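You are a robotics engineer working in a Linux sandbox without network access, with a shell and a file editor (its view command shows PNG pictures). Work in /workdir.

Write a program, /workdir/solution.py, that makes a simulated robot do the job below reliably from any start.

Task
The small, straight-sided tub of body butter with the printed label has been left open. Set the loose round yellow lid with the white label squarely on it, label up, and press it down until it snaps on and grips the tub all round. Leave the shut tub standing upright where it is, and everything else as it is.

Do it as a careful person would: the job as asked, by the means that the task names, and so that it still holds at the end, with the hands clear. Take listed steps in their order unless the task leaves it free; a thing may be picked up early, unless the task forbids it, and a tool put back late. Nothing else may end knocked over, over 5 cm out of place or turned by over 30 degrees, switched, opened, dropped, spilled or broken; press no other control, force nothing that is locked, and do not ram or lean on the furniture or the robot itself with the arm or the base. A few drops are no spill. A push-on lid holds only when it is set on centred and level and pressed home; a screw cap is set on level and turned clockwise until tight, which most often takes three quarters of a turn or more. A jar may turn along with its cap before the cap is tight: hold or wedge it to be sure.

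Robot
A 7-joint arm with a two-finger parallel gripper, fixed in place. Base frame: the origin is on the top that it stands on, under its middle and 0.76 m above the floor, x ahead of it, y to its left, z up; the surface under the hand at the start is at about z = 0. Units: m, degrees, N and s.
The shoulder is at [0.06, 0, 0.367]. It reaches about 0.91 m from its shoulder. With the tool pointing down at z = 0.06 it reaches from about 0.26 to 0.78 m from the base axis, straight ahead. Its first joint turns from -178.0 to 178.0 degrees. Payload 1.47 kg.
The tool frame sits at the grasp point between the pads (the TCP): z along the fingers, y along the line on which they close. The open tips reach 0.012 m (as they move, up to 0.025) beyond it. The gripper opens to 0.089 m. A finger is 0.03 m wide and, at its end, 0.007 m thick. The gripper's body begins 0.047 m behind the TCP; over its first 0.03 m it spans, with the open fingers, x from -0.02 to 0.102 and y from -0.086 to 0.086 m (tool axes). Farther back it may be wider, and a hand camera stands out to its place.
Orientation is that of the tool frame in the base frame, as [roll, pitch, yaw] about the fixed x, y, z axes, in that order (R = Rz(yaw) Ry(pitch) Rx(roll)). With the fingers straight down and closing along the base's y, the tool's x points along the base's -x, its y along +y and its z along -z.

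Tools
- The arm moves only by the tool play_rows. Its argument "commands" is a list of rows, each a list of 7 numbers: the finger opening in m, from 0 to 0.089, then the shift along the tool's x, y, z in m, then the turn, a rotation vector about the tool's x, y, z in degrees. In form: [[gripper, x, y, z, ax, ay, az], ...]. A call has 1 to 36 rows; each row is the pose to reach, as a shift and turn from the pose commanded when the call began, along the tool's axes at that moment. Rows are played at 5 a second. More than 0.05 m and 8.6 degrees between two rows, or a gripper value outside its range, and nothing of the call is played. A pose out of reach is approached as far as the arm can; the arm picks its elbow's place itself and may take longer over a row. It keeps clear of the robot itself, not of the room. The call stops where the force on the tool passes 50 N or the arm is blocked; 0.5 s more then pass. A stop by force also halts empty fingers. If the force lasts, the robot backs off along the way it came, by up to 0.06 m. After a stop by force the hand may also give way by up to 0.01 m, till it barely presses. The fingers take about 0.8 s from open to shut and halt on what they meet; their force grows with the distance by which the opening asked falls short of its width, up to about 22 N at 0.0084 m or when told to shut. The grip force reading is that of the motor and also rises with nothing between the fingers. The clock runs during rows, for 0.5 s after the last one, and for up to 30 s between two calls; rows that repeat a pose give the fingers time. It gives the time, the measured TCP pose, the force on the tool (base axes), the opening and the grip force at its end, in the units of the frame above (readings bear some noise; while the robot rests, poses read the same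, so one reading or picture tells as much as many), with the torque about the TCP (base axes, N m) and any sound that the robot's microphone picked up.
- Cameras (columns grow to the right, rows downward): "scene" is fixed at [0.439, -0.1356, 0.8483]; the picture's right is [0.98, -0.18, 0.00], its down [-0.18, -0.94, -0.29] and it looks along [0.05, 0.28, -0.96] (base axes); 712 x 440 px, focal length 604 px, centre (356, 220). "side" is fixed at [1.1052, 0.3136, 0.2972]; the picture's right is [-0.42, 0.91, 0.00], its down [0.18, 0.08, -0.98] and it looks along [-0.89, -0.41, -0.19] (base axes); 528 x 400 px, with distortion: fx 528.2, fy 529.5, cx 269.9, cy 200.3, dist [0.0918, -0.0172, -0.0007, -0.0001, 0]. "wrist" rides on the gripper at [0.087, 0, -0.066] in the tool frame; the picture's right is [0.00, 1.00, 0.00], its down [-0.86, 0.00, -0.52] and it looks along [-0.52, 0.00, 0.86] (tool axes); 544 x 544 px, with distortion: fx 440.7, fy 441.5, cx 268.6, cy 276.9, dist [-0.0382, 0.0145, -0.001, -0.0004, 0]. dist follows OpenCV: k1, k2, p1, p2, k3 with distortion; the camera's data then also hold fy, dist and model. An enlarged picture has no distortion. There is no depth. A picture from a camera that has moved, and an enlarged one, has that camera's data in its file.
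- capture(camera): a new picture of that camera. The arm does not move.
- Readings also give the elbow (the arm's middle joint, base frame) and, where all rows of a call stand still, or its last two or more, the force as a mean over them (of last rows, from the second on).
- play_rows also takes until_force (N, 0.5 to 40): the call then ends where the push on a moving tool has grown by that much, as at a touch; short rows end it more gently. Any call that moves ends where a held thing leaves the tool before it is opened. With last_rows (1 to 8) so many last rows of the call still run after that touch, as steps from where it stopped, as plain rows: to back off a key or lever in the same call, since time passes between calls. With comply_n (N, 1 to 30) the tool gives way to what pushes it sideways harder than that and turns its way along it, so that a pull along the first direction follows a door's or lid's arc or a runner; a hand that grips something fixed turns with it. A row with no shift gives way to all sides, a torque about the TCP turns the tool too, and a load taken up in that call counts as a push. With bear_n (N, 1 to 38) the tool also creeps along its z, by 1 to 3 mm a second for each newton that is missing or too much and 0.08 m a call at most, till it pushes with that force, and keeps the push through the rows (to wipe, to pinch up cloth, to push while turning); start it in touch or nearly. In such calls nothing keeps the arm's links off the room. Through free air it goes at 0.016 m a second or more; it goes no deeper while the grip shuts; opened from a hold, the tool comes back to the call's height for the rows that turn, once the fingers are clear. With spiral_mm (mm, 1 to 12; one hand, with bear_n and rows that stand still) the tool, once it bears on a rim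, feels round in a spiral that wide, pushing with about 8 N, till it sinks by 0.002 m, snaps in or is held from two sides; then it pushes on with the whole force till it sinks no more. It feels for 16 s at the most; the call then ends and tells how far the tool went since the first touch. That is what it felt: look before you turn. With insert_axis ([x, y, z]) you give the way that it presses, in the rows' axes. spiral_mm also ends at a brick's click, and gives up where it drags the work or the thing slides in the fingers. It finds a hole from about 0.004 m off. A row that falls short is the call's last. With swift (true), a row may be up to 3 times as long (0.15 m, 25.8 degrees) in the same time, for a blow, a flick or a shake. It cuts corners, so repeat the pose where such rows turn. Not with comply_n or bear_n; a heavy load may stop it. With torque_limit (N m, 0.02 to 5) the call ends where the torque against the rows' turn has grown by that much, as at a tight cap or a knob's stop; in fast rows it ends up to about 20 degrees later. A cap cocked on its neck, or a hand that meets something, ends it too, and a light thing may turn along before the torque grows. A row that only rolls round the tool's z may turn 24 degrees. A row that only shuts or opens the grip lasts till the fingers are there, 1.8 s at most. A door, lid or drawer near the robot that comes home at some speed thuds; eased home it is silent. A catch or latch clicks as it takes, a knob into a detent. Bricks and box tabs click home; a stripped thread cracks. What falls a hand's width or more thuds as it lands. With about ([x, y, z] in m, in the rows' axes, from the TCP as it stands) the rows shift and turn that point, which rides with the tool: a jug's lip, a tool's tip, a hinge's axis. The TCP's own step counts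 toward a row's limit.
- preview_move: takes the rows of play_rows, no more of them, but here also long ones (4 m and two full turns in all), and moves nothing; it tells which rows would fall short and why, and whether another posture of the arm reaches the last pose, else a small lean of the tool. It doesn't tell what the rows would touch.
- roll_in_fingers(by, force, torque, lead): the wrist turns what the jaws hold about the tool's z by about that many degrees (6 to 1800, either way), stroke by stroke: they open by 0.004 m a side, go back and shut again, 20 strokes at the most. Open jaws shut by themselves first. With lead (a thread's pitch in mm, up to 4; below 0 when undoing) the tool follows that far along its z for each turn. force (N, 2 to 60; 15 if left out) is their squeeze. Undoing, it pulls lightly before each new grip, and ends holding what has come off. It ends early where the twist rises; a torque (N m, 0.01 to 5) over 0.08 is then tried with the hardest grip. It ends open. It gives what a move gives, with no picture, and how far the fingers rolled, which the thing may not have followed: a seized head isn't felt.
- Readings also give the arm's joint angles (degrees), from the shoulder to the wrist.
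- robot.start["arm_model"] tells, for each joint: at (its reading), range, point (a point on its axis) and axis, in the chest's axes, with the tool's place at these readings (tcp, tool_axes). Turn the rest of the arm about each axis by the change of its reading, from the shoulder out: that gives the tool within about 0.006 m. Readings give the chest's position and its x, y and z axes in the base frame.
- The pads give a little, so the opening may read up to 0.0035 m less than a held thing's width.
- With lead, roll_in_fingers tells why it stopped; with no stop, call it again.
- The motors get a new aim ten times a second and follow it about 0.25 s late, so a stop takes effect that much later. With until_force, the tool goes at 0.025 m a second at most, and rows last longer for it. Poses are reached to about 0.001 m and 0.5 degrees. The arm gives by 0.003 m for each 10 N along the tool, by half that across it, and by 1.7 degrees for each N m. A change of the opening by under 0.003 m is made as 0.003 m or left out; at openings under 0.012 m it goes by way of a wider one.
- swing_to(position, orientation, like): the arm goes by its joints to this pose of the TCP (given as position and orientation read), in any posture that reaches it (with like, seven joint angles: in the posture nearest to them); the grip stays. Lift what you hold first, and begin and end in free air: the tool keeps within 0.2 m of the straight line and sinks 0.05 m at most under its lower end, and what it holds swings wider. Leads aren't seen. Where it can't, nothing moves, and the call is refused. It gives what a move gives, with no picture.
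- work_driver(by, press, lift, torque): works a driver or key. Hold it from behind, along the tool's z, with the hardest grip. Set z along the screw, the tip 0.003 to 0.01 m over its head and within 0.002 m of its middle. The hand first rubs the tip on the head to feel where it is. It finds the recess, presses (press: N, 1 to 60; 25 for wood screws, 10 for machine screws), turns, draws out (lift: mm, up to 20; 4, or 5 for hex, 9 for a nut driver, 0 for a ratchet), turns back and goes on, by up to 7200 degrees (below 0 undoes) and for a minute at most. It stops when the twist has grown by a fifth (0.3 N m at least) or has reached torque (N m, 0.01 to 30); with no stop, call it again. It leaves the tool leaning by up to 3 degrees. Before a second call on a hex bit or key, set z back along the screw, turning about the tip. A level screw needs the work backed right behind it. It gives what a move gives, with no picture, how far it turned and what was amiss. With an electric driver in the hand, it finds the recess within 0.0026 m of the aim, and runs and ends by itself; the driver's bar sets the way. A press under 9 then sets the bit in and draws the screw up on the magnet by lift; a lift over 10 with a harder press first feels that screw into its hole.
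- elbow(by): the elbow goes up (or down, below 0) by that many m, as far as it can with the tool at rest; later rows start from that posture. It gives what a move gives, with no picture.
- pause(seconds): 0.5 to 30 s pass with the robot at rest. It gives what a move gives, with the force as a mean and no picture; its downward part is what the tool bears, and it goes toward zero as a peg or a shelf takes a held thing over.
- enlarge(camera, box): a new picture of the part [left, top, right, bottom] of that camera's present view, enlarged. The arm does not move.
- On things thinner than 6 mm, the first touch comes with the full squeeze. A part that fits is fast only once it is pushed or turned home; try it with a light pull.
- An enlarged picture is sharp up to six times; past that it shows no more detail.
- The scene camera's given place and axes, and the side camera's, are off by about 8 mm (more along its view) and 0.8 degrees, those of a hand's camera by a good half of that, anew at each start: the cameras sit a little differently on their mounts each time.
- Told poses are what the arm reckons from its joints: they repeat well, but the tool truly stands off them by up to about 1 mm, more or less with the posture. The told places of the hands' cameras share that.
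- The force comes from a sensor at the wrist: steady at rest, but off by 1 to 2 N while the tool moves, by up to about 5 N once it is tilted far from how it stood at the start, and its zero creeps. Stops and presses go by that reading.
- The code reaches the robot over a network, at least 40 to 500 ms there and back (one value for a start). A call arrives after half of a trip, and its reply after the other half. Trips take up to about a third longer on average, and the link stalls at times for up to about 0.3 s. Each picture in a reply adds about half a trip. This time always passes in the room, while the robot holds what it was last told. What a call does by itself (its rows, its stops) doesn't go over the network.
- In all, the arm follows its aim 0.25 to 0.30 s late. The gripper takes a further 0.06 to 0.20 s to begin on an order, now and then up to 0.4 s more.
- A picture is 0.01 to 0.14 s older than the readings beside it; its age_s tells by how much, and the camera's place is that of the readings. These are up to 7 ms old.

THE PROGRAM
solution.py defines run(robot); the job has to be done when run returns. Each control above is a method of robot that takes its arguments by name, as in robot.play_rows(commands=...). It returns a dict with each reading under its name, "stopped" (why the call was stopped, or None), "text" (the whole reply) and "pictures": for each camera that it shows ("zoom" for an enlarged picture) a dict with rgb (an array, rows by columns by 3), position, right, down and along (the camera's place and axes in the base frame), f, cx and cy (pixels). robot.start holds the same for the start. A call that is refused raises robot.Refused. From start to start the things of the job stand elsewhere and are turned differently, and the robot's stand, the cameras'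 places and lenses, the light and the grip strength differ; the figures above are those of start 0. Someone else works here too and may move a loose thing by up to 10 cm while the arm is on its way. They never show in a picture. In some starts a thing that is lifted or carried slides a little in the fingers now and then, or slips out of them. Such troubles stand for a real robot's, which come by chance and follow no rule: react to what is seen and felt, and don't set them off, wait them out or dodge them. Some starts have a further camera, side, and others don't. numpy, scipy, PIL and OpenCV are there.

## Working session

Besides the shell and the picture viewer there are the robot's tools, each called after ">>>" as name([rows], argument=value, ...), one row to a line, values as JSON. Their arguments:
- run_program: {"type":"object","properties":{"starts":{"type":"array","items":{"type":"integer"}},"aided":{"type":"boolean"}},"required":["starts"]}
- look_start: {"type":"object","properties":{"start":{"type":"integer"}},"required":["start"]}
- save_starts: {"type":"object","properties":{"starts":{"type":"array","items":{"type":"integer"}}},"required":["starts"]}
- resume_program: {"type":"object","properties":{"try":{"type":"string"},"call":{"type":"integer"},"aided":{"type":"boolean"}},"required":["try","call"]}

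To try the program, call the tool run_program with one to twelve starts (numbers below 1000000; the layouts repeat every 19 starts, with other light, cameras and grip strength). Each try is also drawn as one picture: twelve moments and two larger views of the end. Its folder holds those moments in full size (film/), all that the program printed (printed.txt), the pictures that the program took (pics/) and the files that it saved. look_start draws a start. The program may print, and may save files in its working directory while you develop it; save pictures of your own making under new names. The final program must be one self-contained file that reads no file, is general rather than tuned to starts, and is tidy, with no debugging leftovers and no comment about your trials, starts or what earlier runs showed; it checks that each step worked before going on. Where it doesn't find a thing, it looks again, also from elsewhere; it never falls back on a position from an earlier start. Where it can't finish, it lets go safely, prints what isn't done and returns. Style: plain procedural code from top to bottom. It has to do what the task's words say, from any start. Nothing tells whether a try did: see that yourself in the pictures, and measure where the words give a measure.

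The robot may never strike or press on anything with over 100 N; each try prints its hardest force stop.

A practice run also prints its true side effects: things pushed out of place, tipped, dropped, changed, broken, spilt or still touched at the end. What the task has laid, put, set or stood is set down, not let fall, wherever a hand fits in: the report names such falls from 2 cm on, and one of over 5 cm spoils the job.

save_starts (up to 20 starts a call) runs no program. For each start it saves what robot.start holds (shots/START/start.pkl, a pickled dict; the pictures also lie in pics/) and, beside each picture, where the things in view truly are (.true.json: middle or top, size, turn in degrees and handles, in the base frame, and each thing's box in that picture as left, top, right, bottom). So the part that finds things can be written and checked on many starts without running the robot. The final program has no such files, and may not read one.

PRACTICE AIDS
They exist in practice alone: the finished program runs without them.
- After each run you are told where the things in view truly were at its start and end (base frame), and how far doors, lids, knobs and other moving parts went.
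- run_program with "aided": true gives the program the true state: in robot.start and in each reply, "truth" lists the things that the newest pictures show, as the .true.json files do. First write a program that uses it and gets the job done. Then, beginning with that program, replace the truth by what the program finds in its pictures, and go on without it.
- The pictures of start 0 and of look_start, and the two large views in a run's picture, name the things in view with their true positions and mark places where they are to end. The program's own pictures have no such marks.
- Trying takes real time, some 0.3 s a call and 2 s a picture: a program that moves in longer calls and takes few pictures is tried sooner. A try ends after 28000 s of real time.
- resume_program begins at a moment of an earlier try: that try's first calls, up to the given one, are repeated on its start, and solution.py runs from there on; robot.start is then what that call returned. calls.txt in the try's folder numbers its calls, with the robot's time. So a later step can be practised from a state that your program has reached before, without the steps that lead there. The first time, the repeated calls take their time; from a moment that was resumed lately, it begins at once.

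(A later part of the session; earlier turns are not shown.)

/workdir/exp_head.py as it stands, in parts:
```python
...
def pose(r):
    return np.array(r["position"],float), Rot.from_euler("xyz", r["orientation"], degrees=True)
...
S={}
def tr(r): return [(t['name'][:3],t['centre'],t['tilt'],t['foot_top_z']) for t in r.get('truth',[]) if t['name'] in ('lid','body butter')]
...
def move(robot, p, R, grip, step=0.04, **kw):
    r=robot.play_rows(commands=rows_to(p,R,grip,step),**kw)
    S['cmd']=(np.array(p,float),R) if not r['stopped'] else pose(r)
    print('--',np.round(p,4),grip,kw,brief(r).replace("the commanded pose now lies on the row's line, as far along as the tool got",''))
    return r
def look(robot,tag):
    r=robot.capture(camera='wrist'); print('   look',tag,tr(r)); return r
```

>>> resume_program(try="runs/006_start1", call=51, aided=true)

```text
start 1: the program ran to its end; ended at 93 s after 40 calls; force stops 0; side effects: none; picture: runs/007_start1/film.png
truly, at the start (base frame, m): body butter middle [0.613, 0.069, 0.025], turned -148.0 degrees; lid middle [0.55, -0.03, 0.005], turned 0.0 degrees
truly, at the end (base frame, m): body butter middle [0.614, 0.069, 0.025], turned -148.0 degrees; lid middle [0.614, 0.069, 0.048], turned 0.0 degrees; crusted cream lip oil cap middle [0.765, 0.259, 0.008], turned 171.0 degrees; crusted white lip tint cap middle [0.784, 0.261, 0.006], turned 172.0 degrees; long red black-cap lip gloss cap middle [0.808, 0.265, 0.008], turned 173.0 degrees; short pink black-cap lip gloss cap middle [0.822, 0.248, 0.008], turned 173.0 degrees; crusted cream lip oil middle [0.769, 0.283, 0.008], turned 171.0 degrees; crusted white lip tint middle [0.788, 0.287, 0.006], turned 172.0 degrees; short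 pink black-cap lip gloss middle [0.825, 0.272, 0.008], turned 173.0 degrees; long red black-cap lip gloss middle [0.811, 0.29, 0.008], turned 173.0 degrees; highlighter middle [0.3, 0.206, 0.008], turned 172.0 degrees; yellow highlighter cap middle [0.307, 0.251, 0.007], turned 172.0 degrees; highlighter middle [0.274, 0.2, 0.008], turned 177.0 degrees; pink highlighter cap middle [0.277, 0.246, 0.007], turned 177.0 degrees; highlighter middle [0.248, 0.194, 0.008], turned -178.0 degrees; white earphone case lid middle [0.325, 0.35, 0.021], turned to -0.0 degrees (shut 0.0, open 115.0)
truly, parts that move: white earphone case lid turns from 0 (shut) to 115 (open) degrees: -0 at the start, -0 to -0 on the way, -0 at the end
[179.9, 0.0, 6.4] [0.1, 0.8, -0.3] 0.0885 [('bod', [0.613, 0.069, 0.025], 0, [0.0, 0.049]), ('lid', [0.613, 0.069, 0.048], 0, [0.044, 0.053])]
-- [0.6124 0.0687 0.1031] 0.0 {} 81.5 [0.6125, 0.0689, 0.103] [179.9, 0.0, 6.4] [0.1, 0.8, -0.2] 0.0 [('bod', [0.613, 0.069, 0.025], 0, [0.0, 0.049]), ('lid', [0.613, 0.069, 0.048], 0, [0.044, 0.053])]
-- [0.6124 0.0687 0.0631] 0.0 {'until_force': 3} 83.8 [0.6129, 0.0688, 0.0779] [179.9, 0.1, 6.4] [-0.6, 0.2, 0.8] 0.0 stopped in row 1: the force on the tool changed by as much as was asked;  [('bod', [0.615, 0.069, 0.025], 0, [0.0, 0.049]), ('lid', [0.615, 0.069, 0.048], 0, [0.044, 0.053])]
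-- [0.6129 0.0688 0.0759] 0.0 {} 84.8 [0.6134, 0.0691, 0.0778] [179.9, 0.0, 6.4] [-1.2, 0.1, 4.0] 0.0 [('bod', [0.615, 0.069, 0.025], 0, [0.0, 0.049]), ('lid', [0.615, 0.069, 0.048], 0, [0.043, 0.053])]
-- [0.6129 0.0688 0.0739] 0.0 {} 85.8 [0.6134, 0.0691, 0.0777] [179.9, -0.1, 6.4] [-2.4, 0.1, 7.2] 0.0 [('bod', [0.615, 0.069, 0.025], 0, [0.0, 0.049]), ('lid', [0.615, 0.069, 0.048], 0, [0.043, 0.053])]
-- [0.6129 0.0688 0.0719] 0.0 {} 86.8 [0.6136, 0.0692, 0.0775] [179.9, -0.1, 6.4] [-3.5, -0.3, 10.9] 0.0 [('bod', [0.616, 0.069, 0.025], 0, [0.0, 0.049]), ('lid', [0.616, 0.069, 0.048], 0, [0.043, 0.053])]
-- [0.6129 0.0688 0.0699] 0.0 {} 87.8 [0.6138, 0.0692, 0.0774] [179.9, -0.2, 6.4] [-4.6, -0.3, 14.4] 0.0 [('bod', [0.616, 0.069, 0.025], 0, [0.0, 0.049]), ('lid', [0.616, 0.069, 0.048], 0, [0.043, 0.053])]
-- [0.6129 0.0688 0.0679] 0.0 {} 88.9 [0.6148, 0.0695, 0.0774] [179.8, -0.2, 6.4] [-5.5, -0.5, 17.9] 0.0 [('bod', [0.617, 0.07, 0.025], 0, [0.0, 0.049]), ('lid', [0.617, 0.07, 0.048], 0, [0.043, 0.053])]
-- [0.6129 0.0688 0.0659] 0.0 {} 89.9 [0.6152, 0.0696, 0.0773] [179.9, -0.3, 6.4] [-6.7, -0.6, 21.6] 0.0 [('bod', [0.617, 0.07, 0.025], 0, [0.0, 0.049]), ('lid', [0.617, 0.07, 0.048], 0, [0.043, 0.053])]
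-- [0.6129 0.0688 0.0639] 0.0 {} 91.0 [0.6161, 0.0698, 0.0775] [179.8, -0.3, 6.4] [-7.4, -1.6, 25.2] 0.0 [('bod', [0.618, 0.07, 0.025], 0, [0.0, 0.049]), ('lid', [0.618, 0.07, 0.048], 0, [0.043, 0.053])]
   look pressed [('bod', [0.618, 0.07, 0.025], 0, [0.0, 0.049]), ('lid', [0.618, 0.07, 0.048], 0, [0.043, 0.053])]
-- [0.6129 0.0688 0.1179] 0.0 {} 92.7 [0.6122, 0.0689, 0.1176] [179.9, 0.0, 6.4] [0.0, 0.1, -0.1] 0.0 [('bod', [0.614, 0.069, 0.025], 0, [0.0, 0.049]), ('lid', [0.614, 0.069, 0.048], 0, [0.044, 0.053])]
   look end [('bod', [0.614, 0.069, 0.025], 0, [0.0, 0.049]), ('lid', [0.614, 0.069, 0.048], 0, [0.044, 0.053])]
```

```bash
cd /workdir; d=$(ls -d runs/* | tail -1); echo $d; cat $d/printed.txt | cut -c1-280
```

```text
runs/007_start1
-- [0.6127 0.0689 0.0634] 0.06 {} 56.3 [0.6127, 0.0687, 0.0643] [179.9, 0.1, 6.4] [-0.2, 0.1, 2.5] 0.0715 [('bod', [0.614, 0.069, 0.025], 0, [0.0, 0.049]), ('lid', [0.614, 0.069, 0.049], 0, [0.045, 0.054])]
-- [0.6127 0.0689 0.0624] 0.06 {} 57.4 [0.6131, 0.0688, 0.0643] [179.9, 0.0, 6.4] [-0.8, 0.0, 4.5] 0.0715 [('bod', [0.614, 0.069, 0.025], 0, [0.0, 0.049]), ('lid', [0.614, 0.069, 0.049], 0, [0.045, 0.054])]
-- [0.6127 0.0689 0.0614] 0.06 {} 58.4 [0.6132, 0.0688, 0.0643] [179.9, 0.0, 6.4] [-0.4, 0.4, 5.7] 0.0715 [('bod', [0.614, 0.069, 0.025], 0, [0.0, 0.049]), ('lid', [0.614, 0.069, 0.049], 0, [0.045, 0.054])]
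-- [0.6127 0.0689 0.0604] 0.06 {} 59.4 [0.6134, 0.069, 0.0643] [179.9, 0.0, 6.4] [-1.3, 0.0, 7.7] 0.0715 [('bod', [0.614, 0.069, 0.025], 0, [0.0, 0.049]), ('lid', [0.614, 0.069, 0.049], 0, [0.044, 0.054])]
-- [0.6127 0.0689 0.0594] 0.06 {} 60.5 [0.6136, 0.0691, 0.0642] [179.9, -0.1, 6.4] [-2.5, -0.1, 9.8] 0.0715 [('bod', [0.614, 0.069, 0.025], 0, [0.0, 0.049]), ('lid', [0.615, 0.069, 0.049], 0, [0.044, 0.054])]
   look 5 [('bod', [0.614, 0.069, 0.025], 0, [0.0, 0.049]), ('lid', [0.615, 0.069, 0.049], 0, [0.044, 0.054])]
-- [0.6127 0.0689 0.0584] 0.06 {} 61.9 [0.6139, 0.0692, 0.0642] [179.8, -0.1, 6.4] [-3.6, -0.4, 12.1] 0.0715 [('bod', [0.614, 0.069, 0.025], 0, [0.0, 0.049]), ('lid', [0.615, 0.069, 0.049], 0, [0.044, 0.054])]
   look 6 [('bod', [0.614, 0.069, 0.025], 0, [0.0, 0.049]), ('lid', [0.615, 0.069, 0.049], 0, [0.044, 0.054])]
-- [0.6127 0.0689 0.0574] 0.06 {} 63.3 [0.614, 0.0691, 0.0639] [179.9, -0.2, 6.4] [-3.0, 0.1, 13.0] 0.0715 [('bod', [0.614, 0.069, 0.025], 0, [0.0, 0.049]), ('lid', [0.615, 0.069, 0.049], 0, [0.044, 0.054])]
   look 7 [('bod', [0.615, 0.069, 0.025], 0, [0.0, 0.049]), ('lid', [0.615, 0.069, 0.048], 0, [0.043, 0.053])]
-- [0.6127 0.0689 0.0564] 0.06 {} 64.8 [0.6141, 0.069, 0.0633] [179.8, -0.1, 6.4] [-4.2, -0.5, 14.0] 0.0715 [('bod', [0.615, 0.069, 0.025], 0, [0.0, 0.049]), ('lid', [0.615, 0.069, 0.048], 0, [0.043, 0.053])]
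   look 8 [('bod', [0.615, 0.069, 0.025], 0, [0.0, 0.049]), ('lid', [0.615, 0.069, 0.048], 0, [0.043, 0.053])]
-- [0.6127 0.0689 0.0554] 0.06 {} 66.3 [0.6142, 0.0691, 0.0633] [179.8, -0.2, 6.4] [-3.5, -1.0, 15.2] 0.0715 [('bod', [0.615, 0.069, 0.025], 0, [0.0, 0.049]), ('lid', [0.615, 0.069, 0.048], 0, [0.043, 0.053])]
   look 9 [('bod', [0.615, 0.069, 0.025], 0, [0.0, 0.049]), ('lid', [0.615, 0.069, 0.048], 0, [0.043, 0.053])]
-- [0.6127 0.0689 0.0544] 0.06 {} 67.7 [0.6144, 0.0691, 0.0633] [179.8, -0.2, 6.4] [-4.6, -1.3, 17.1] 0.0715 [('bod', [0.615, 0.069, 0.025], 0, [0.0, 0.049]), ('lid', [0.615, 0.069, 0.048], 0, [0.043, 0.053])]
   look 10 [('bod', [0.615, 0.069, 0.025], 0, [0.0, 0.049]), ('lid', [0.615, 0.069, 0.048], 0, [0.043, 0.053])]
-- [0.6127 0.0689 0.0534] 0.06 {} 69.1 [0.6146, 0.0692, 0.0633] [179.8, -0.2, 6.4] [-5.7, -1.6, 19.2] 0.0715 [('bod', [0.616, 0.069, 0.025], 0, [0.0, 0.049]), ('lid', [0.616, 0.069, 0.048], 0, [0.043, 0.053])]
   look 11 [('bod', [0.616, 0.069, 0.025], 0, [0.0, 0.049]), ('lid', [0.616, 0.069, 0.048], 0, [0.043, 0.053])]
-- [0.6127 0.0689 0.0524] 0.06 {} 70.5 [0.6148, 0.0695, 0.0632] [179.8, -0.3, 6.4] [-4.9, -1.2, 20.2] 0.0715 [('bod', [0.616, 0.069, 0.025], 0, [0.0, 0.049]), ('lid', [0.616, 0.069, 0.048], 0, [0.043, 0.053])]
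   look 12 [('bod', [0.616, 0.069, 0.025], 0, [0.0, 0.049]), ('lid', [0.616, 0.069, 0.048], 0, [0.043, 0.053])]
-- [0.6127 0.0689 0.0634] 0.06 {} 71.9 [0.6118, 0.0684, 0.0632] [179.8, 0.0, 6.3] [0.3, 0.1, 0.5] 0.0715 [('bod', [0.613, 0.069, 0.025], 0, [0.0, 0.049]), ('lid', [0.613, 0.069, 0.048], 0, [0.043, 0.053])]
-- [0.6127 0.0689 0.0744] 0.06 {} 73.0 [0.6121, 0.0688, 0.0731] [179.9, 0.1, 6.4] [0.0, 0.2, -1.6] 0.0715 [('bod', [0.613, 0.069, 0.034], 0, [0.01, 0.059]), ('lid', [0.613, 0.069, 0.058], 0, [0.053, 0.063])]
time: 74.8
position: [0.6123, 0.0689, 0.0734]
orientation: [179.9, 0.1, 6.4]
force: [0.1, 0.3, -1.7]
mean force: [0.12, 0.23, -1.67]
ft_torque: [-0.04, 0.03, -0.01]
opening: 0.0715
grasp_force: 27.8
joint angles: [-25.3, 46.8, 35.6, 104.8, -39.8, 41.8, 26.3]
elbow: [0.2921, -0.0763, 0.537]
chest position: [0.0001, -0.0001, 0.3671]
chest axes: [[1.0, 0.0, 0.0], [0.0, 1.0, 0.0], [0.0, 0.0, 1.0]]
   look pull [('bod', [0.613, 0.069, 0.035], 0, [0.01, 0.059]), ('lid', [0.613, 0.069, 0.058], 0, [0.053, 0.063])]
-- [0.6127 0.0689 0.0544] 0.06 {'until_force': 3} 76.8 [0.6124, 0.0687, 0.0631] [179.9, 0.0, 6.4] [-0.4, 0.3, 0.1] 0.0715 stopped in row 1: the force on the tool changed by as much as was asked;  [('bod', [0.613, 0.069, 0.025], 0, [0.0, 0.049]), ('lid', [0.613, 0.069, 0.048], 0, 
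-- [0.6124 0.0687 0.0631] 0.089 {} 78.2 [0.6124, 0.0687, 0.063] [179.9, 0.0, 6.4] [-0.1, 0.2, -0.2] 0.0885 [('bod', [0.613, 0.069, 0.025], 0, [0.0, 0.049]), ('lid', [0.613, 0.069, 0.048], 0, [0.044, 0.053])]
   look rel [('bod', [0.613, 0.069, 0.025], 0, [0.0, 0.049]), ('lid', [0.613, 0.069, 0.048], 0, [0.044, 0.053])]
-- [0.6124 0.0687 0.1031] 0.089 {} 79.7 [0.612, 0.069, 0.1029] [179.9, 0.0, 6.4] [0.1, 0.8, -0.3] 0.0885 [('bod', [0.613, 0.069, 0.025], 0, [0.0, 0.049]), ('lid', [0.613, 0.069, 0.048], 0, [0.044, 0.053])]
-- [0.6124 0.0687 0.1031] 0.0 {} 81.5 [0.6125, 0.0689, 0.103] [179.9, 0.0, 6.4] [0.1, 0.8, -0.2] 0.0 [('bod', [0.613, 0.069, 0.025], 0, [0.0, 0.049]), ('lid', [0.613, 0.069, 0.048], 0, [0.044, 0.053])]
-- [0.6124 0.0687 0.0631] 0.0 {'until_force': 3} 83.8 [0.6129, 0.0688, 0.0779] [179.9, 0.1, 6.4] [-0.6, 0.2, 0.8] 0.0 stopped in row 1: the force on the tool changed by as much as was asked;  [('bod', [0.615, 0.069, 0.025], 0, [0.0, 0.049]), ('lid', [0.615, 0.069, 0.048], 0, [0.0
-- [0.6129 0.0688 0.0759] 0.0 {} 84.8 [0.6134, 0.0691, 0.0778] [179.9, 0.0, 6.4] [-1.2, 0.1, 4.0] 0.0 [('bod', [0.615, 0.069, 0.025], 0, [0.0, 0.049]), ('lid', [0.615, 0.069, 0.048], 0, [0.043, 0.053])]
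-- [0.6129 0.0688 0.0739] 0.0 {} 85.8 [0.6134, 0.0691, 0.0777] [179.9, -0.1, 6.4] [-2.4, 0.1, 7.2] 0.0 [('bod', [0.615, 0.069, 0.025], 0, [0.0, 0.049]), ('lid', [0.615, 0.069, 0.048], 0, [0.043, 0.053])]
-- [0.6129 0.0688 0.0719] 0.0 {} 86.8 [0.6136, 0.0692, 0.0775] [179.9, -0.1, 6.4] [-3.5, -0.3, 10.9] 0.0 [('bod', [0.616, 0.069, 0.025], 0, [0.0, 0.049]), ('lid', [0.616, 0.069, 0.048], 0, [0.043, 0.053])]
-- [0.6129 0.0688 0.0699] 0.0 {} 87.8 [0.6138, 0.0692, 0.0774] [179.9, -0.2, 6.4] [-4.6, -0.3, 14.4] 0.0 [('bod', [0.616, 0.069, 0.025], 0, [0.0, 0.049]), ('lid', [0.616, 0.069, 0.048], 0, [0.043, 0.053])]
-- [0.6129 0.0688 0.0679] 0.0 {} 88.9 [0.6148, 0.0695, 0.0774] [179.8, -0.2, 6.4] [-5.5, -0.5, 17.9] 0.0 [('bod', [0.617, 0.07, 0.025], 0, [0.0, 0.049]), ('lid', [0.617, 0.07, 0.048], 0, [0.043, 0.053])]
-- [0.6129 0.0688 0.0659] 0.0 {} 89.9 [0.6152, 0.0696, 0.0773] [179.9, -0.3, 6.4] [-6.7, -0.6, 21.6] 0.0 [('bod', [0.617, 0.07, 0.025], 0, [0.0, 0.049]), ('lid', [0.617, 0.07, 0.048], 0, [0.043, 0.053])]
-- [0.6129 0.0688 0.0639] 0.0 {} 91.0 [0.6161, 0.0698, 0.0775] [179.8, -0.3, 6.4] [-7.4, -1.6, 25.2] 0.0 [('bod', [0.618, 0.07, 0.025], 0, [0.0, 0.049]), ('lid', [0.618, 0.07, 0.048], 0, [0.043, 0.053])]
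   look pressed [('bod', [0.618, 0.07, 0.025], 0, [0.0, 0.049]), ('lid', [0.618, 0.07, 0.048], 0, [0.043, 0.053])]
-- [0.6129 0.0688 0.1179] 0.0 {} 92.7 [0.6122, 0.0689, 0.1176] [179.9, 0.0, 6.4] [0.0, 0.1, -0.1] 0.0 [('bod', [0.614, 0.069, 0.025], 0, [0.0, 0.049]), ('lid', [0.614, 0.069, 0.048], 0, [0.044, 0.053])]
   look end [('bod', [0.614, 0.069, 0.025], 0, [0.0, 0.049]), ('lid', [0.614, 0.069, 0.048], 0, [0.044, 0.053])]
```

```bash
cd /workdir; sed -i "s/print('   look',tag,tr(r))/print('   look',tag,r['text'],tr(r))/" exp_head.py; cat exp_head.py > solution.py; cat >> solution.py <<'E'
def pull(robot,c,R):
    move(robot,[*c,0.10],R,0.089)
    move(robot,[*c,0.064],R,0.089)
    move(robot,[*c,0.064],R,0.06)
    move(robot,[*c,0.068],R,0.06); print('   mean',robot.pause(seconds=1)['mean force']); look(robot,'pull')
    move(robot,[*c,0.0635],R,0.06); print('   mean',robot.pause(seconds=1)['mean force'])
    move(robot,[*c,0.0635],R,0.089)
    move(robot,[*c,0.10],R,0.089)
def centre(robot):
    r=look(robot,'c'); return np.array([t for t in r['truth'] if t['name']=='body butter'][0]['centre'][:2])
def run(robot):
    r=robot.start
    p,R=pose(r); S['cmd']=(p,R)
    pull(robot,centre(robot),R)
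    for off in ([-0.028,0],[0,0.02],[0,0]):
        c=centre(robot)+off
        move(robot,[*c,0.10],R,0.0)
        r=move(robot,[*c,0.06],R,0.0,until_force=3)
        p=S['cmd'][0]
        for k in range(1,7):
            r=move(robot,p-[0,0,0.002*k],R,0.0)
        move(robot,p+[0,0,0.02],R,0.0)
        pull(robot,centre(robot),R)
E
```

```text
(no output)
```

>>> resume_program(try="runs/006_start1", call=64, aided=true)

```text
start 1: the program ran to its end; ended at 155 s after 74 calls; force stops 0; side effects: none; picture: runs/008_start1/film.png
truly, at the start (base frame, m): body butter middle [0.613, 0.069, 0.025], turned -148.0 degrees; lid middle [0.55, -0.03, 0.005], turned 0.0 degrees
truly, at the end (base frame, m): body butter middle [0.617, 0.073, 0.025], turned -147.0 degrees; lid middle [0.617, 0.073, 0.049], turned 0.0 degrees; crusted cream lip oil cap middle [0.765, 0.259, 0.008], turned 171.0 degrees; crusted white lip tint cap middle [0.784, 0.261, 0.006], turned 172.0 degrees; long red black-cap lip gloss cap middle [0.808, 0.265, 0.008], turned 173.0 degrees; pink-cap lip gloss cap middle [0.84, 0.234, 0.007], turned 176.0 degrees; short pink black-cap lip gloss cap middle [0.822, 0.248, 0.008], turned 173.0 degrees; crusted cream lip oil middle [0.769, 0.283, 0.008], turned 171.0 degrees; crusted white lip tint middle [0.788, 0.287, 0.006], turned 172.0 degrees; short pink black-cap lip gloss middle [0.825, 0.272, 0.008], turned 173.0 degrees; long red black-cap lip gloss middle [0.811, 0.29, 0.008], turned 173.0 degrees; highlighter middle [0.3, 0.206, 0.008], turned 172.0 degrees; yellow highlighter cap middle [0.307, 0.251, 0.007], turned 172.0 degrees; highlighter middle [0.274, 0.2, 0.008], turned 177.0 degrees; pink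 highlighter cap middle [0.277, 0.246, 0.007], turned 177.0 degrees; highlighter middle [0.248, 0.194, 0.008], turned -178.0 degrees
8, -0.2, 6.4] [-3.5, -1.4, 14.0] 0.0 [('bod', [0.619, 0.072, 0.025], 0, [0.0, 0.049]), ('lid', [0.619, 0.072, 0.049], 0, [0.045, 0.054])]
-- [0.6145 0.0703 0.0688] 0.0 {} 139.7 [0.617, 0.0713, 0.0787] [179.8, -0.4, 6.4] [-3.7, -1.1, 17.0] 0.0 [('bod', [0.619, 0.072, 0.025], 0, [0.0, 0.049]), ('lid', [0.619, 0.072, 0.049], 0, [0.045, 0.054])]
-- [0.6145 0.0703 0.0668] 0.0 {} 140.7 [0.6171, 0.0714, 0.0786] [179.8, -0.3, 6.4] [-5.6, -1.8, 21.1] 0.0 [('bod', [0.619, 0.073, 0.025], 0, [0.0, 0.049]), ('lid', [0.619, 0.072, 0.049], 0, [0.045, 0.054])]
-- [0.6145 0.0703 0.0988] 0.0 {} 141.9 [0.6145, 0.0714, 0.0987] [179.9, -0.1, 6.5] [0.1, 0.3, 0.2] 0.0 [('bod', [0.617, 0.072, 0.025], 0, [0.0, 0.049]), ('lid', [0.617, 0.072, 0.049], 0, [0.045, 0.054])]
   look c taken [('bod', [0.617, 0.072, 0.025], 0, [0.0, 0.049]), ('lid', [0.617, 0.072, 0.049], 0, [0.045, 0.054])]
-- [0.617 0.072 0.1  ] 0.089 {} 143.9 [0.6169, 0.0722, 0.1001] [179.9, -0.1, 6.4] [0.4, 0.4, -0.2] 0.0887 [('bod', [0.617, 0.072, 0.025], 0, [0.0, 0.049]), ('lid', [0.617, 0.072, 0.049], 0, [0.045, 0.054])]
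-- [0.617 0.072 0.064] 0.089 {} 145.1 [0.6168, 0.0727, 0.0636] [179.9, 0.0, 6.4] [0.4, 0.3, -0.5] 0.0887 [('bod', [0.617, 0.072, 0.025], 0, [0.0, 0.049]), ('lid', [0.617, 0.072, 0.049], 0, [0.045, 0.054])]
-- [0.617 0.072 0.064] 0.06 {} 146.6 [0.6168, 0.0726, 0.0639] [179.8, -0.1, 6.4] [0.5, 0.4, -0.3] 0.0715 [('bod', [0.617, 0.073, 0.025], 0, [0.0, 0.049]), ('lid', [0.617, 0.073, 0.049], 0, [0.045, 0.054])]
-- [0.617 0.072 0.068] 0.06 {} 147.6 [0.6166, 0.0725, 0.0672] [179.9, 0.0, 6.4] [0.4, 0.2, -2.0] 0.0715 [('bod', [0.617, 0.073, 0.028], 0, [0.003, 0.052]), ('lid', [0.617, 0.072, 0.053], 0, [0.048, 0.058])]
   mean [0.41, 0.28, -1.84]
   look pull taken [('bod', [0.617, 0.073, 0.028], 0, [0.003, 0.053]), ('lid', [0.617, 0.072, 0.053], 0, [0.048, 0.058])]
-- [0.617  0.072  0.0635] 0.06 {} 150.8 [0.6172, 0.0727, 0.0639] [179.8, -0.1, 6.4] [-0.4, 0.3, 0.5] 0.0715 [('bod', [0.618, 0.073, 0.025], 0, [0.0, 0.049]), ('lid', [0.617, 0.073, 0.049], 0, [0.045, 0.054])]
   mean [0.76, 0.38, 1.2]
-- [0.617  0.072  0.0635] 0.089 {} 153.9 [0.617, 0.0726, 0.0639] [179.8, -0.1, 6.4] [0.2, 0.2, -0.1] 0.0885 [('bod', [0.617, 0.073, 0.025], 0, [0.0, 0.049]), ('lid', [0.617, 0.073, 0.049], 0, [0.045, 0.054])]
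-- [0.617 0.072 0.1  ] 0.089 {} 155.0 [0.6171, 0.0728, 0.0998] [179.8, -0.2, 6.5] [0.0, -0.2, -0.2] 0.0885 [('bod', [0.617, 0.073, 0.025], 0, [0.0, 0.049]), ('lid', [0.617, 0.073, 0.049], 0, [0.045, 0.054])]
```

```bash
cd /workdir; d=$(ls -d runs/* | tail -1); echo $d; cat $d/printed.txt | sed -e "s/stopped in row.*asked; /STOP/" -e "s/'//g" | cut -c1-230
```

```text
runs/008_start1
   look c taken [(bod, [0.614, 0.069, 0.025], 0, [0.0, 0.049]), (lid, [0.614, 0.069, 0.049], 0, [0.045, 0.054])]
-- [0.614 0.069 0.1  ] 0.089 {} 69.9 [0.6143, 0.069, 0.1007] [179.9, 0.0, 6.4] [0.1, 0.7, 0.1] 0.0887 [(bod, [0.614, 0.069, 0.025], 0, [0.0, 0.049]), (lid, [0.614, 0.069, 0.049], 0, [0.045, 0.054])]
-- [0.614 0.069 0.064] 0.089 {} 71.0 [0.6144, 0.0693, 0.064] [179.9, 0.0, 6.4] [0.1, 0.0, 0.4] 0.0887 [(bod, [0.614, 0.069, 0.025], 0, [0.0, 0.049]), (lid, [0.614, 0.069, 0.049], 0, [0.045, 0.054])]
-- [0.614 0.069 0.064] 0.06 {} 72.4 [0.6139, 0.0691, 0.0638] [179.9, 0.0, 6.4] [-0.2, 0.2, 0.5] 0.0715 [(bod, [0.614, 0.069, 0.025], 0, [0.0, 0.049]), (lid, [0.614, 0.069, 0.049], 0, [0.045, 0.054])]
-- [0.614 0.069 0.068] 0.06 {} 73.4 [0.6136, 0.0689, 0.0673] [179.9, 0.0, 6.4] [0.2, -0.1, -1.9] 0.0715 [(bod, [0.614, 0.069, 0.028], 0, [0.003, 0.052]), (lid, [0.613, 0.069, 0.053], 0, [0.048, 0.058])]
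   mean [0.15, -0.04, -1.91]
   look pull taken [(bod, [0.614, 0.069, 0.028], 0, [0.003, 0.053]), (lid, [0.614, 0.069, 0.053], 0, [0.048, 0.058])]
-- [0.614  0.069  0.0635] 0.06 {} 76.6 [0.6142, 0.0693, 0.0639] [179.9, 0.0, 6.4] [-0.3, 0.2, 0.1] 0.0715 [(bod, [0.614, 0.069, 0.025], 0, [0.0, 0.049]), (lid, [0.614, 0.069, 0.049], 0, [0.045, 0.054])]
   mean [0.3, 0.46, 0.03]
-- [0.614  0.069  0.0635] 0.089 {} 79.8 [0.6142, 0.0692, 0.0639] [179.9, 0.0, 6.4] [0.1, 0.3, 0.1] 0.0887 [(bod, [0.614, 0.069, 0.025], 0, [0.0, 0.049]), (lid, [0.614, 0.069, 0.049], 0, [0.045, 0.054])]
-- [0.614 0.069 0.1  ] 0.089 {} 81.0 [0.6146, 0.0686, 0.1003] [179.9, -0.1, 6.3] [0.2, 0.5, 0.0] 0.0887 [(bod, [0.614, 0.069, 0.025], 0, [0.0, 0.049]), (lid, [0.614, 0.069, 0.049], 0, [0.045, 0.054])]
   look c taken [(bod, [0.614, 0.069, 0.025], 0, [0.0, 0.049]), (lid, [0.614, 0.069, 0.049], 0, [0.045, 0.054])]
-- [0.586 0.069 0.1  ] 0.0 {} 83.0 [0.5859, 0.0683, 0.0997] [-179.7, 0.1, 6.4] [0.0, 0.3, -0.1] 0.0 [(bod, [0.614, 0.069, 0.025], 0, [0.0, 0.049]), (lid, [0.614, 0.069, 0.049], 0, [0.045, 0.054])]
-- [0.586 0.069 0.06 ] 0.0 {until_force: 3} 85.1 [0.5859, 0.0681, 0.0791] [-179.8, 0.1, 6.3] [0.1, 0.4, 0.6] 0.0 STOP [(bod, [0.615, 0.069, 0.025], 0, [0.0, 0.049]), (lid, [0.615, 0.069, 0.049], 0, [0.045, 0.054])]
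-- [0.5859 0.0681 0.0771] 0.0 {} 86.1 [0.5864, 0.0686, 0.0789] [179.7, -0.2, 6.4] [-0.5, 0.0, 3.4] 0.0 [(bod, [0.616, 0.07, 0.025], 0, [0.0, 0.049]), (lid, [0.616, 0.07, 0.049], 0, [0.045, 0.054])]
-- [0.5859 0.0681 0.0751] 0.0 {} 87.1 [0.5873, 0.069, 0.0788] [179.7, -0.2, 6.4] [-2.1, -0.7, 7.6] 0.0 [(bod, [0.617, 0.07, 0.025], 0, [0.0, 0.049]), (lid, [0.616, 0.07, 0.049], 0, [0.045, 0.054])]
-- [0.5859 0.0681 0.0731] 0.0 {} 88.1 [0.5876, 0.0691, 0.0787] [179.7, -0.3, 6.4] [-3.7, -1.1, 11.6] 0.0 [(bod, [0.617, 0.07, 0.025], 0, [0.0, 0.049]), (lid, [0.617, 0.07, 0.049], 0, [0.045, 0.054])]
-- [0.5859 0.0681 0.0711] 0.0 {} 89.1 [0.5878, 0.0692, 0.0786] [179.7, -0.4, 6.4] [-4.6, -1.1, 15.4] 0.0 [(bod, [0.617, 0.07, 0.025], 0, [0.0, 0.049]), (lid, [0.617, 0.07, 0.049], 0, [0.045, 0.054])]
-- [0.5859 0.0681 0.0691] 0.0 {} 90.1 [0.5884, 0.0695, 0.0787] [179.7, -0.5, 6.4] [-5.2, -0.6, 18.1] 0.0 [(bod, [0.618, 0.07, 0.025], 0, [0.0, 0.049]), (lid, [0.618, 0.07, 0.049], 0, [0.044, 0.054])]
-- [0.5859 0.0681 0.0671] 0.0 {} 91.2 [0.5889, 0.0699, 0.0786] [179.6, -0.6, 6.4] [-4.7, -2.2, 20.0] 0.0 [(bod, [0.619, 0.071, 0.025], 0, [0.0, 0.049]), (lid, [0.618, 0.071, 0.049], 0, [0.044, 0.054])]
-- [0.5859 0.0681 0.0991] 0.0 {} 92.4 [0.5858, 0.0692, 0.0986] [179.8, -0.1, 6.3] [0.0, 0.4, -0.4] 0.0 [(bod, [0.615, 0.07, 0.025], 0, [0.0, 0.049]), (lid, [0.615, 0.07, 0.049], 0, [0.045, 0.054])]
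   look c taken [(bod, [0.615, 0.07, 0.025], 0, [0.0, 0.049]), (lid, [0.615, 0.07, 0.049], 0, [0.045, 0.054])]
-- [0.615 0.07  0.1  ] 0.089 {} 94.4 [0.6152, 0.0704, 0.0999] [179.9, 0.0, 6.5] [0.1, 0.4, -0.1] 0.0887 [(bod, [0.615, 0.07, 0.025], 0, [0.0, 0.049]), (lid, [0.615, 0.07, 0.049], 0, [0.045, 0.054])]
-- [0.615 0.07  0.064] 0.089 {} 95.6 [0.6148, 0.0713, 0.0637] [179.9, 0.0, 6.5] [0.3, 0.1, 0.0] 0.0887 [(bod, [0.615, 0.07, 0.025], 0, [0.0, 0.049]), (lid, [0.615, 0.07, 0.049], 0, [0.045, 0.054])]
-- [0.615 0.07  0.064] 0.06 {} 97.4 [0.6148, 0.071, 0.0639] [179.9, 0.0, 6.5] [0.3, 0.3, 0.4] 0.0715 [(bod, [0.615, 0.071, 0.025], 0, [0.0, 0.049]), (lid, [0.615, 0.071, 0.049], 0, [0.045, 0.054])]
-- [0.615 0.07  0.068] 0.06 {} 98.5 [0.6146, 0.0709, 0.0675] [179.9, 0.0, 6.5] [0.1, 0.5, -2.0] 0.0715 [(bod, [0.615, 0.071, 0.028], 0, [0.003, 0.052]), (lid, [0.614, 0.071, 0.053], 0, [0.048, 0.058])]
   mean [0.04, 0.47, -2.02]
   look pull taken [(bod, [0.615, 0.071, 0.028], 0, [0.003, 0.053]), (lid, [0.615, 0.071, 0.053], 0, [0.048, 0.058])]
-- [0.615  0.07   0.0635] 0.06 {} 101.9 [0.6152, 0.0707, 0.064] [179.9, 0.0, 6.5] [0.0, 0.4, 1.2] 0.0715 [(bod, [0.616, 0.071, 0.025], 0, [0.0, 0.049]), (lid, [0.615, 0.071, 0.049], 0, [0.045, 0.054])]
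   mean [0.84, 0.22, 1.55]
-- [0.615  0.07   0.0635] 0.089 {} 104.8 [0.6151, 0.071, 0.0629] [179.9, 0.0, 6.5] [-0.1, 0.7, -0.5] 0.0887 [(bod, [0.615, 0.071, 0.025], 0, [0.0, 0.049]), (lid, [0.615, 0.071, 0.049], 0, [0.045, 0.054])]
-- [0.615 0.07  0.1  ] 0.089 {} 106.0 [0.6146, 0.0708, 0.1001] [179.9, -0.1, 6.5] [0.0, 0.6, -0.1] 0.0887 [(bod, [0.615, 0.071, 0.025], 0, [0.0, 0.049]), (lid, [0.615, 0.071, 0.049], 0, [0.045, 0.054])]
   look c taken [(bod, [0.615, 0.071, 0.025], 0, [0.0, 0.049]), (lid, [0.615, 0.071, 0.049], 0, [0.045, 0.054])]
-- [0.615 0.091 0.1  ] 0.0 {} 108.0 [0.6151, 0.0917, 0.0993] [179.8, 0.0, 6.4] [0.0, 0.5, 0.1] 0.0 [(bod, [0.615, 0.071, 0.025], 0, [0.0, 0.049]), (lid, [0.615, 0.071, 0.049], 0, [0.045, 0.054])]
-- [0.615 0.091 0.06 ] 0.0 {until_force: 3} 110.1 [0.6155, 0.0917, 0.0791] [179.8, 0.0, 6.4] [0.6, 0.5, 0.5] 0.0 STOP [(bod, [0.616, 0.071, 0.025], 0, [0.0, 0.049]), (lid, [0.616, 0.071, 0.049], 0, [0.045, 0.054])]
-- [0.6155 0.0917 0.0771] 0.0 {} 111.1 [0.6155, 0.0918, 0.079] [179.8, 0.0, 6.4] [-1.4, 0.0, 4.0] 0.0 [(bod, [0.616, 0.071, 0.025], 0, [0.0, 0.049]), (lid, [0.616, 0.071, 0.049], 0, [0.045, 0.054])]
-- [0.6155 0.0917 0.0751] 0.0 {} 112.1 [0.6156, 0.0919, 0.0789] [179.8, -0.1, 6.4] [-1.7, 0.1, 7.1] 0.0 [(bod, [0.616, 0.071, 0.025], 0, [0.0, 0.049]), (lid, [0.616, 0.071, 0.049], 0, [0.045, 0.054])]
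-- [0.6155 0.0917 0.0731] 0.0 {} 113.1 [0.6159, 0.092, 0.0788] [179.8, -0.1, 6.4] [-3.5, -0.5, 11.1] 0.0 [(bod, [0.617, 0.071, 0.025], 0, [0.0, 0.049]), (lid, [0.616, 0.072, 0.05], 0, [0.045, 0.054])]
-- [0.6155 0.0917 0.0711] 0.0 {} 114.1 [0.6173, 0.0924, 0.0787] [179.8, -0.2, 6.4] [-4.1, -1.1, 14.3] 0.0 [(bod, [0.618, 0.072, 0.025], 0, [0.0, 0.049]), (lid, [0.618, 0.072, 0.05], 0, [0.045, 0.054])]
-- [0.6155 0.0917 0.0691] 0.0 {} 115.1 [0.6184, 0.0925, 0.0785] [179.8, -0.3, 6.4] [-4.5, -1.0, 17.3] 0.0 [(bod, [0.619, 0.072, 0.025], 0, [0.0, 0.049]), (lid, [0.619, 0.072, 0.05], 0, [0.045, 0.054])]
-- [0.6155 0.0917 0.0671] 0.0 {} 116.2 [0.6184, 0.0925, 0.0784] [179.7, -0.4, 6.4] [-3.8, -1.2, 20.0] 0.0 [(bod, [0.619, 0.072, 0.025], 0, [0.0, 0.049]), (lid, [0.619, 0.072, 0.049], 0, [0.045, 0.054])]
-- [0.6155 0.0917 0.0991] 0.0 {} 117.4 [0.6148, 0.0913, 0.0992] [179.8, 0.0, 6.4] [0.1, 0.6, -0.2] 0.0 [(bod, [0.615, 0.071, 0.025], 0, [0.0, 0.049]), (lid, [0.615, 0.071, 0.049], 0, [0.045, 0.054])]
   look c taken [(bod, [0.615, 0.071, 0.025], 0, [0.0, 0.049]), (lid, [0.615, 0.071, 0.049], 0, [0.045, 0.054])]
-- [0.615 0.071 0.1  ] 0.089 {} 119.4 [0.6146, 0.0714, 0.0994] [179.8, 0.0, 6.5] [0.2, 0.1, 0.2] 0.0887 [(bod, [0.615, 0.071, 0.025], 0, [0.0, 0.049]), (lid, [0.615, 0.071, 0.049], 0, [0.045, 0.054])]
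-- [0.615 0.071 0.064] 0.089 {} 120.4 [0.6151, 0.0709, 0.0647] [179.8, 0.0, 6.5] [0.3, 0.5, -0.1] 0.0887 [(bod, [0.615, 0.071, 0.025], 0, [0.0, 0.049]), (lid, [0.615, 0.071, 0.049], 0, [0.045, 0.054])]
-- [0.615 0.071 0.064] 0.06 {} 121.8 [0.6146, 0.0709, 0.0644] [179.9, 0.0, 6.5] [0.0, 0.6, 0.6] 0.0715 [(bod, [0.615, 0.071, 0.025], 0, [0.0, 0.049]), (lid, [0.615, 0.071, 0.049], 0, [0.045, 0.054])]
-- [0.615 0.071 0.068] 0.06 {} 122.8 [0.6142, 0.0708, 0.0667] [179.8, 0.1, 6.5] [0.4, 0.2, -1.8] 0.0715 [(bod, [0.615, 0.071, 0.027], 0, [0.002, 0.051]), (lid, [0.614, 0.071, 0.052], 0, [0.047, 0.056])]
   mean [0.36, 0.28, -1.68]
   look pull taken [(bod, [0.615, 0.071, 0.027], 0, [0.003, 0.052]), (lid, [0.614, 0.071, 0.052], 0, [0.047, 0.057])]
-- [0.615  0.071  0.0635] 0.06 {} 126.1 [0.6147, 0.0708, 0.0645] [179.9, 0.0, 6.5] [-0.5, 0.0, 2.1] 0.0715 [(bod, [0.615, 0.071, 0.025], 0, [0.0, 0.049]), (lid, [0.615, 0.071, 0.049], 0, [0.045, 0.054])]
   mean [0.11, 0.13, 2.42]
-- [0.615  0.071  0.0635] 0.089 {} 129.1 [0.6147, 0.0707, 0.0634] [179.9, 0.0, 6.5] [0.4, 0.4, -0.3] 0.0885 [(bod, [0.615, 0.071, 0.025], 0, [0.0, 0.049]), (lid, [0.615, 0.071, 0.049], 0, [0.045, 0.054])]
-- [0.615 0.071 0.1  ] 0.089 {} 130.1 [0.614, 0.0709, 0.0992] [179.9, -0.1, 6.5] [0.4, 0.2, -0.4] 0.0885 [(bod, [0.615, 0.071, 0.025], 0, [0.0, 0.049]), (lid, [0.615, 0.071, 0.049], 0, [0.045, 0.054])]
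   look c taken [(bod, [0.615, 0.071, 0.025], 0, [0.0, 0.049]), (lid, [0.615, 0.071, 0.049], 0, [0.045, 0.054])]
-- [0.615 0.071 0.1  ] 0.0 {} 132.3 [0.6143, 0.071, 0.0997] [179.9, 0.0, 6.5] [0.2, 0.2, -0.2] 0.0 [(bod, [0.615, 0.071, 0.025], 0, [0.0, 0.049]), (lid, [0.615, 0.071, 0.049], 0, [0.045, 0.054])]
-- [0.615 0.071 0.06 ] 0.0 {until_force: 3} 134.4 [0.6145, 0.0703, 0.0788] [179.9, 0.0, 6.5] [-0.1, 0.5, 0.8] 0.0 STOP [(bod, [0.617, 0.071, 0.025], 0, [0.0, 0.049]), (lid, [0.616, 0.071, 0.049], 0, [0.045, 0.054])]
-- [0.6145 0.0703 0.0768] 0.0 {} 135.5 [0.6148, 0.0704, 0.0787] [179.9, -0.1, 6.5] [-1.4, 0.1, 3.7] 0.0 [(bod, [0.617, 0.072, 0.025], 0, [0.0, 0.049]), (lid, [0.617, 0.071, 0.049], 0, [0.045, 0.054])]
-- [0.6145 0.0703 0.0748] 0.0 {} 136.5 [0.6157, 0.0709, 0.0789] [179.8, -0.1, 6.4] [-1.8, -0.7, 7.1] 0.0 [(bod, [0.618, 0.072, 0.025], 0, [0.0, 0.049]), (lid, [0.617, 0.072, 0.049], 0, [0.045, 0.054])]
-- [0.6145 0.0703 0.0728] 0.0 {} 137.6 [0.6162, 0.0709, 0.0788] [179.8, -0.2, 6.5] [-3.1, 0.0, 10.6] 0.0 [(bod, [0.618, 0.072, 0.025], 0, [0.0, 0.049]), (lid, [0.618, 0.072, 0.049], 0, [0.045, 0.054])]
-- [0.6145 0.0703 0.0708] 0.0 {} 138.6 [0.6169, 0.0713, 0.0788] [179.8, -0.2, 6.4] [-3.5, -1.4, 14.0] 0.0 [(bod, [0.619, 0.072, 0.025], 0, [0.0, 0.049]), (lid, [0.619, 0.072, 0.049], 0, [0.045, 0.054])]
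-- [0.6145 0.0703 0.0688] 0.0 {} 139.7 [0.617, 0.0713, 0.0787] [179.8, -0.4, 6.4] [-3.7, -1.1, 17.0] 0.0 [(bod, [0.619, 0.072, 0.025], 0, [0.0, 0.049]), (lid, [0.619, 0.072, 0.049], 0, [0.045, 0.054])]
-- [0.6145 0.0703 0.0668] 0.0 {} 140.7 [0.6171, 0.0714, 0.0786] [179.8, -0.3, 6.4] [-5.6, -1.8, 21.1] 0.0 [(bod, [0.619, 0.073, 0.025], 0, [0.0, 0.049]), (lid, [0.619, 0.072, 0.049], 0, [0.045, 0.054])]
-- [0.6145 0.0703 0.0988] 0.0 {} 141.9 [0.6145, 0.0714, 0.0987] [179.9, -0.1, 6.5] [0.1, 0.3, 0.2] 0.0 [(bod, [0.617, 0.072, 0.025], 0, [0.0, 0.049]), (lid, [0.617, 0.072, 0.049], 0, [0.045, 0.054])]
   look c taken [(bod, [0.617, 0.072, 0.025], 0, [0.0, 0.049]), (lid, [0.617, 0.072, 0.049], 0, [0.045, 0.054])]
-- [0.617 0.072 0.1  ] 0.089 {} 143.9 [0.6169, 0.0722, 0.1001] [179.9, -0.1, 6.4] [0.4, 0.4, -0.2] 0.0887 [(bod, [0.617, 0.072, 0.025], 0, [0.0, 0.049]), (lid, [0.617, 0.072, 0.049], 0, [0.045, 0.054])]
-- [0.617 0.072 0.064] 0.089 {} 145.1 [0.6168, 0.0727, 0.0636] [179.9, 0.0, 6.4] [0.4, 0.3, -0.5] 0.0887 [(bod, [0.617, 0.072, 0.025], 0, [0.0, 0.049]), (lid, [0.617, 0.072, 0.049], 0, [0.045, 0.054])]
-- [0.617 0.072 0.064] 0.06 {} 146.6 [0.6168, 0.0726, 0.0639] [179.8, -0.1, 6.4] [0.5, 0.4, -0.3] 0.0715 [(bod, [0.617, 0.073, 0.025], 0, [0.0, 0.049]), (lid, [0.617, 0.073, 0.049], 0, [0.045, 0.054])]
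-- [0.617 0.072 0.068] 0.06 {} 147.6 [0.6166, 0.0725, 0.0672] [179.9, 0.0, 6.4] [0.4, 0.2, -2.0] 0.0715 [(bod, [0.617, 0.073, 0.028], 0, [0.003, 0.052]), (lid, [0.617, 0.072, 0.053], 0, [0.048, 0.058])]
   mean [0.41, 0.28, -1.84]
   look pull taken [(bod, [0.617, 0.073, 0.028], 0, [0.003, 0.053]), (lid, [0.617, 0.072, 0.053], 0, [0.048, 0.058])]
-- [0.617  0.072  0.0635] 0.06 {} 150.8 [0.6172, 0.0727, 0.0639] [179.8, -0.1, 6.4] [-0.4, 0.3, 0.5] 0.0715 [(bod, [0.618, 0.073, 0.025], 0, [0.0, 0.049]), (lid, [0.617, 0.073, 0.049], 0, [0.045, 0.054])]
   mean [0.76, 0.38, 1.2]
-- [0.617  0.072  0.0635] 0.089 {} 153.9 [0.617, 0.0726, 0.0639] [179.8, -0.1, 6.4] [0.2, 0.2, -0.1] 0.0885 [(bod, [0.617, 0.073, 0.025], 0, [0.0, 0.049]), (lid, [0.617, 0.073, 0.049], 0, [0.045, 0.054])]
-- [0.617 0.072 0.1  ] 0.089 {} 155.0 [0.6171, 0.0728, 0.0998] [179.8, -0.2, 6.5] [0.0, -0.2, -0.2] 0.0885 [(bod, [0.617, 0.073, 0.025], 0, [0.0, 0.049]), (lid, [0.617, 0.073, 0.049], 0, [0.045, 0.054])]
```

```bash
cd /workdir; cat exp_head.py > solution.py; cat >> solution.py <<'E'
def pull(robot,c,R):
    move(robot,[*c,0.10],R,0.089)
    move(robot,[*c,0.064],R,0.089)
    move(robot,[*c,0.064],R,0.06)
    move(robot,[*c,0.067],R,0.06); r=robot.pause(seconds=1); print('   PULL mean',r['mean force'],r.get('heard'),tr(r))
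    move(robot,[*c,0.0635],R,0.06)
    move(robot,[*c,0.0635],R,0.089)
    move(robot,[*c,0.10],R,0.089)
def centre(robot):
    r=look(robot,'c'); return np.array([t for t in r['truth'] if t['name']=='body butter'][0]['centre'][:2])
def run(robot):
    r=robot.start
    p,R=pose(r); S['cmd']=(p,R)
    move(robot,p,R,0.089)
    pull(robot,centre(robot),R)
    for off in ([0,0.026],[0,0]):
        c=centre(robot)+off
        move(robot,[*c,0.10],R,0.0)
        r=move(robot,[*c,0.06],R,0.0,until_force=3)
        p=S['cmd'][0]
        for k in range(1,8):
            r=move(robot,p-[0,0,0.002*k],R,0.0)
        move(robot,p+[0,0,0.02],R,0.0)
        pull(robot,centre(robot),R)
E
```

```text
(no output)
```

>>> resume_program(try="runs/006_start1", call=51, aided=true)

```text
start 1: the program ran to its end; ended at 114 s after 50 calls; force stops 0; side effects: none; picture: runs/009_start1/film.png
truly, at the start (base frame, m): body butter middle [0.613, 0.069, 0.025], turned -148.0 degrees; lid middle [0.55, -0.03, 0.005], turned 0.0 degrees
truly, at the end (base frame, m): body butter middle [0.615, 0.069, 0.025], turned -147.0 degrees; lid middle [0.615, 0.069, 0.048], turned 0.0 degrees; crusted cream lip oil cap middle [0.765, 0.259, 0.008], turned 171.0 degrees; crusted white lip tint cap middle [0.784, 0.261, 0.006], turned 172.0 degrees; long red black-cap lip gloss cap middle [0.808, 0.265, 0.008], turned 173.0 degrees; pink-cap lip gloss cap middle [0.84, 0.234, 0.007], turned 176.0 degrees; short pink black-cap lip gloss cap middle [0.822, 0.248, 0.008], turned 173.0 degrees; crusted cream lip oil middle [0.769, 0.283, 0.008], turned 171.0 degrees; crusted white lip tint middle [0.788, 0.287, 0.006], turned 172.0 degrees; short pink black-cap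 lip gloss middle [0.825, 0.272, 0.008], turned 173.0 degrees; long red black-cap lip gloss middle [0.811, 0.29, 0.008], turned 173.0 degrees; highlighter middle [0.3, 0.206, 0.008], turned 172.0 degrees; yellow highlighter cap middle [0.307, 0.251, 0.007], turned 172.0 degrees; highlighter middle [0.274, 0.2, 0.008], turned 177.0 degrees; pink highlighter cap middle [0.277, 0.246, 0.007], turned 177.0 degrees; highlighter middle [0.248, 0.194, 0.008], turned -178.0 degrees
0.069 ] 0.0 {} 99.3 [0.6174, 0.0693, 0.0775] [-180.0, -0.1, 6.4] [-4.9, -0.4, 17.2] 0.0 [('bod', [0.618, 0.069, 0.025], 0, [0.0, 0.049]), ('lid', [0.618, 0.069, 0.048], 0, [0.043, 0.053])]
-- [0.6156 0.0692 0.067 ] 0.0 {} 100.3 [0.618, 0.0695, 0.0774] [179.9, -0.1, 6.4] [-6.2, -0.7, 21.0] 0.0 [('bod', [0.618, 0.069, 0.025], 0, [0.0, 0.049]), ('lid', [0.618, 0.069, 0.048], 0, [0.043, 0.053])]
-- [0.6156 0.0692 0.065 ] 0.0 {} 101.4 [0.6195, 0.0696, 0.0774] [179.9, -0.4, 6.4] [-4.3, -0.5, 22.0] 0.0 [('bod', [0.62, 0.07, 0.025], 0, [0.0, 0.049]), ('lid', [0.62, 0.07, 0.048], 0, [0.043, 0.053])]
-- [0.6156 0.0692 0.099 ] 0.0 {} 102.6 [0.6157, 0.0689, 0.0982] [180.0, 0.1, 6.4] [-0.3, 0.4, 0.2] 0.0 [('bod', [0.615, 0.069, 0.025], 0, [0.0, 0.049]), ('lid', [0.615, 0.069, 0.048], 0, [0.044, 0.053])]
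   look c taken [('bod', [0.615, 0.069, 0.025], 0, [0.0, 0.049]), ('lid', [0.615, 0.069, 0.048], 0, [0.044, 0.053])]
-- [0.615 0.069 0.1  ] 0.089 {} 104.6 [0.6152, 0.0684, 0.0999] [179.9, 0.0, 6.4] [0.0, 0.3, -0.1] 0.0887 [('bod', [0.615, 0.069, 0.025], 0, [0.0, 0.049]), ('lid', [0.615, 0.069, 0.048], 0, [0.044, 0.053])]
-- [0.615 0.069 0.064] 0.089 {} 105.8 [0.6148, 0.0692, 0.0641] [179.9, 0.1, 6.4] [0.1, -0.1, -0.1] 0.0887 [('bod', [0.615, 0.069, 0.025], 0, [0.0, 0.049]), ('lid', [0.615, 0.069, 0.048], 0, [0.044, 0.053])]
-- [0.615 0.069 0.064] 0.06 {} 107.2 [0.6148, 0.0689, 0.0644] [179.8, 0.1, 6.3] [0.0, 0.0, 0.3] 0.0715 [('bod', [0.615, 0.069, 0.025], 0, [0.0, 0.049]), ('lid', [0.615, 0.069, 0.048], 0, [0.044, 0.053])]
-- [0.615 0.069 0.067] 0.06 {} 108.3 [0.6141, 0.069, 0.0655] [179.9, 0.1, 6.4] [0.5, 0.2, -1.9] 0.0715 [('bod', [0.615, 0.069, 0.026], 0, [0.001, 0.05]), ('lid', [0.615, 0.069, 0.049], 0, [0.045, 0.054])]
   PULL mean [0.42, 0.22, -1.9] None [('bod', [0.615, 0.069, 0.026], 0, [0.002, 0.051]), ('lid', [0.615, 0.069, 0.05], 0, [0.045, 0.055])]
-- [0.615  0.069  0.0635] 0.06 {} 111.1 [0.615, 0.0688, 0.0644] [179.8, 0.1, 6.4] [-0.3, 0.3, 2.1] 0.0715 [('bod', [0.615, 0.069, 0.025], 0, [0.0, 0.049]), ('lid', [0.615, 0.069, 0.048], 0, [0.044, 0.053])]
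-- [0.615  0.069  0.0635] 0.089 {} 112.5 [0.6151, 0.069, 0.0636] [179.8, 0.0, 6.3] [0.1, 0.0, -0.1] 0.0885 [('bod', [0.615, 0.069, 0.025], 0, [0.0, 0.049]), ('lid', [0.615, 0.069, 0.048], 0, [0.044, 0.053])]
-- [0.615 0.069 0.1  ] 0.089 {} 113.5 [0.6144, 0.0683, 0.0992] [179.8, 0.0, 6.4] [0.4, 0.3, 0.1] 0.0885 [('bod', [0.615, 0.069, 0.025], 0, [0.0, 0.049]), ('lid', [0.615, 0.069, 0.048], 0, [0.044, 0.053])]
```

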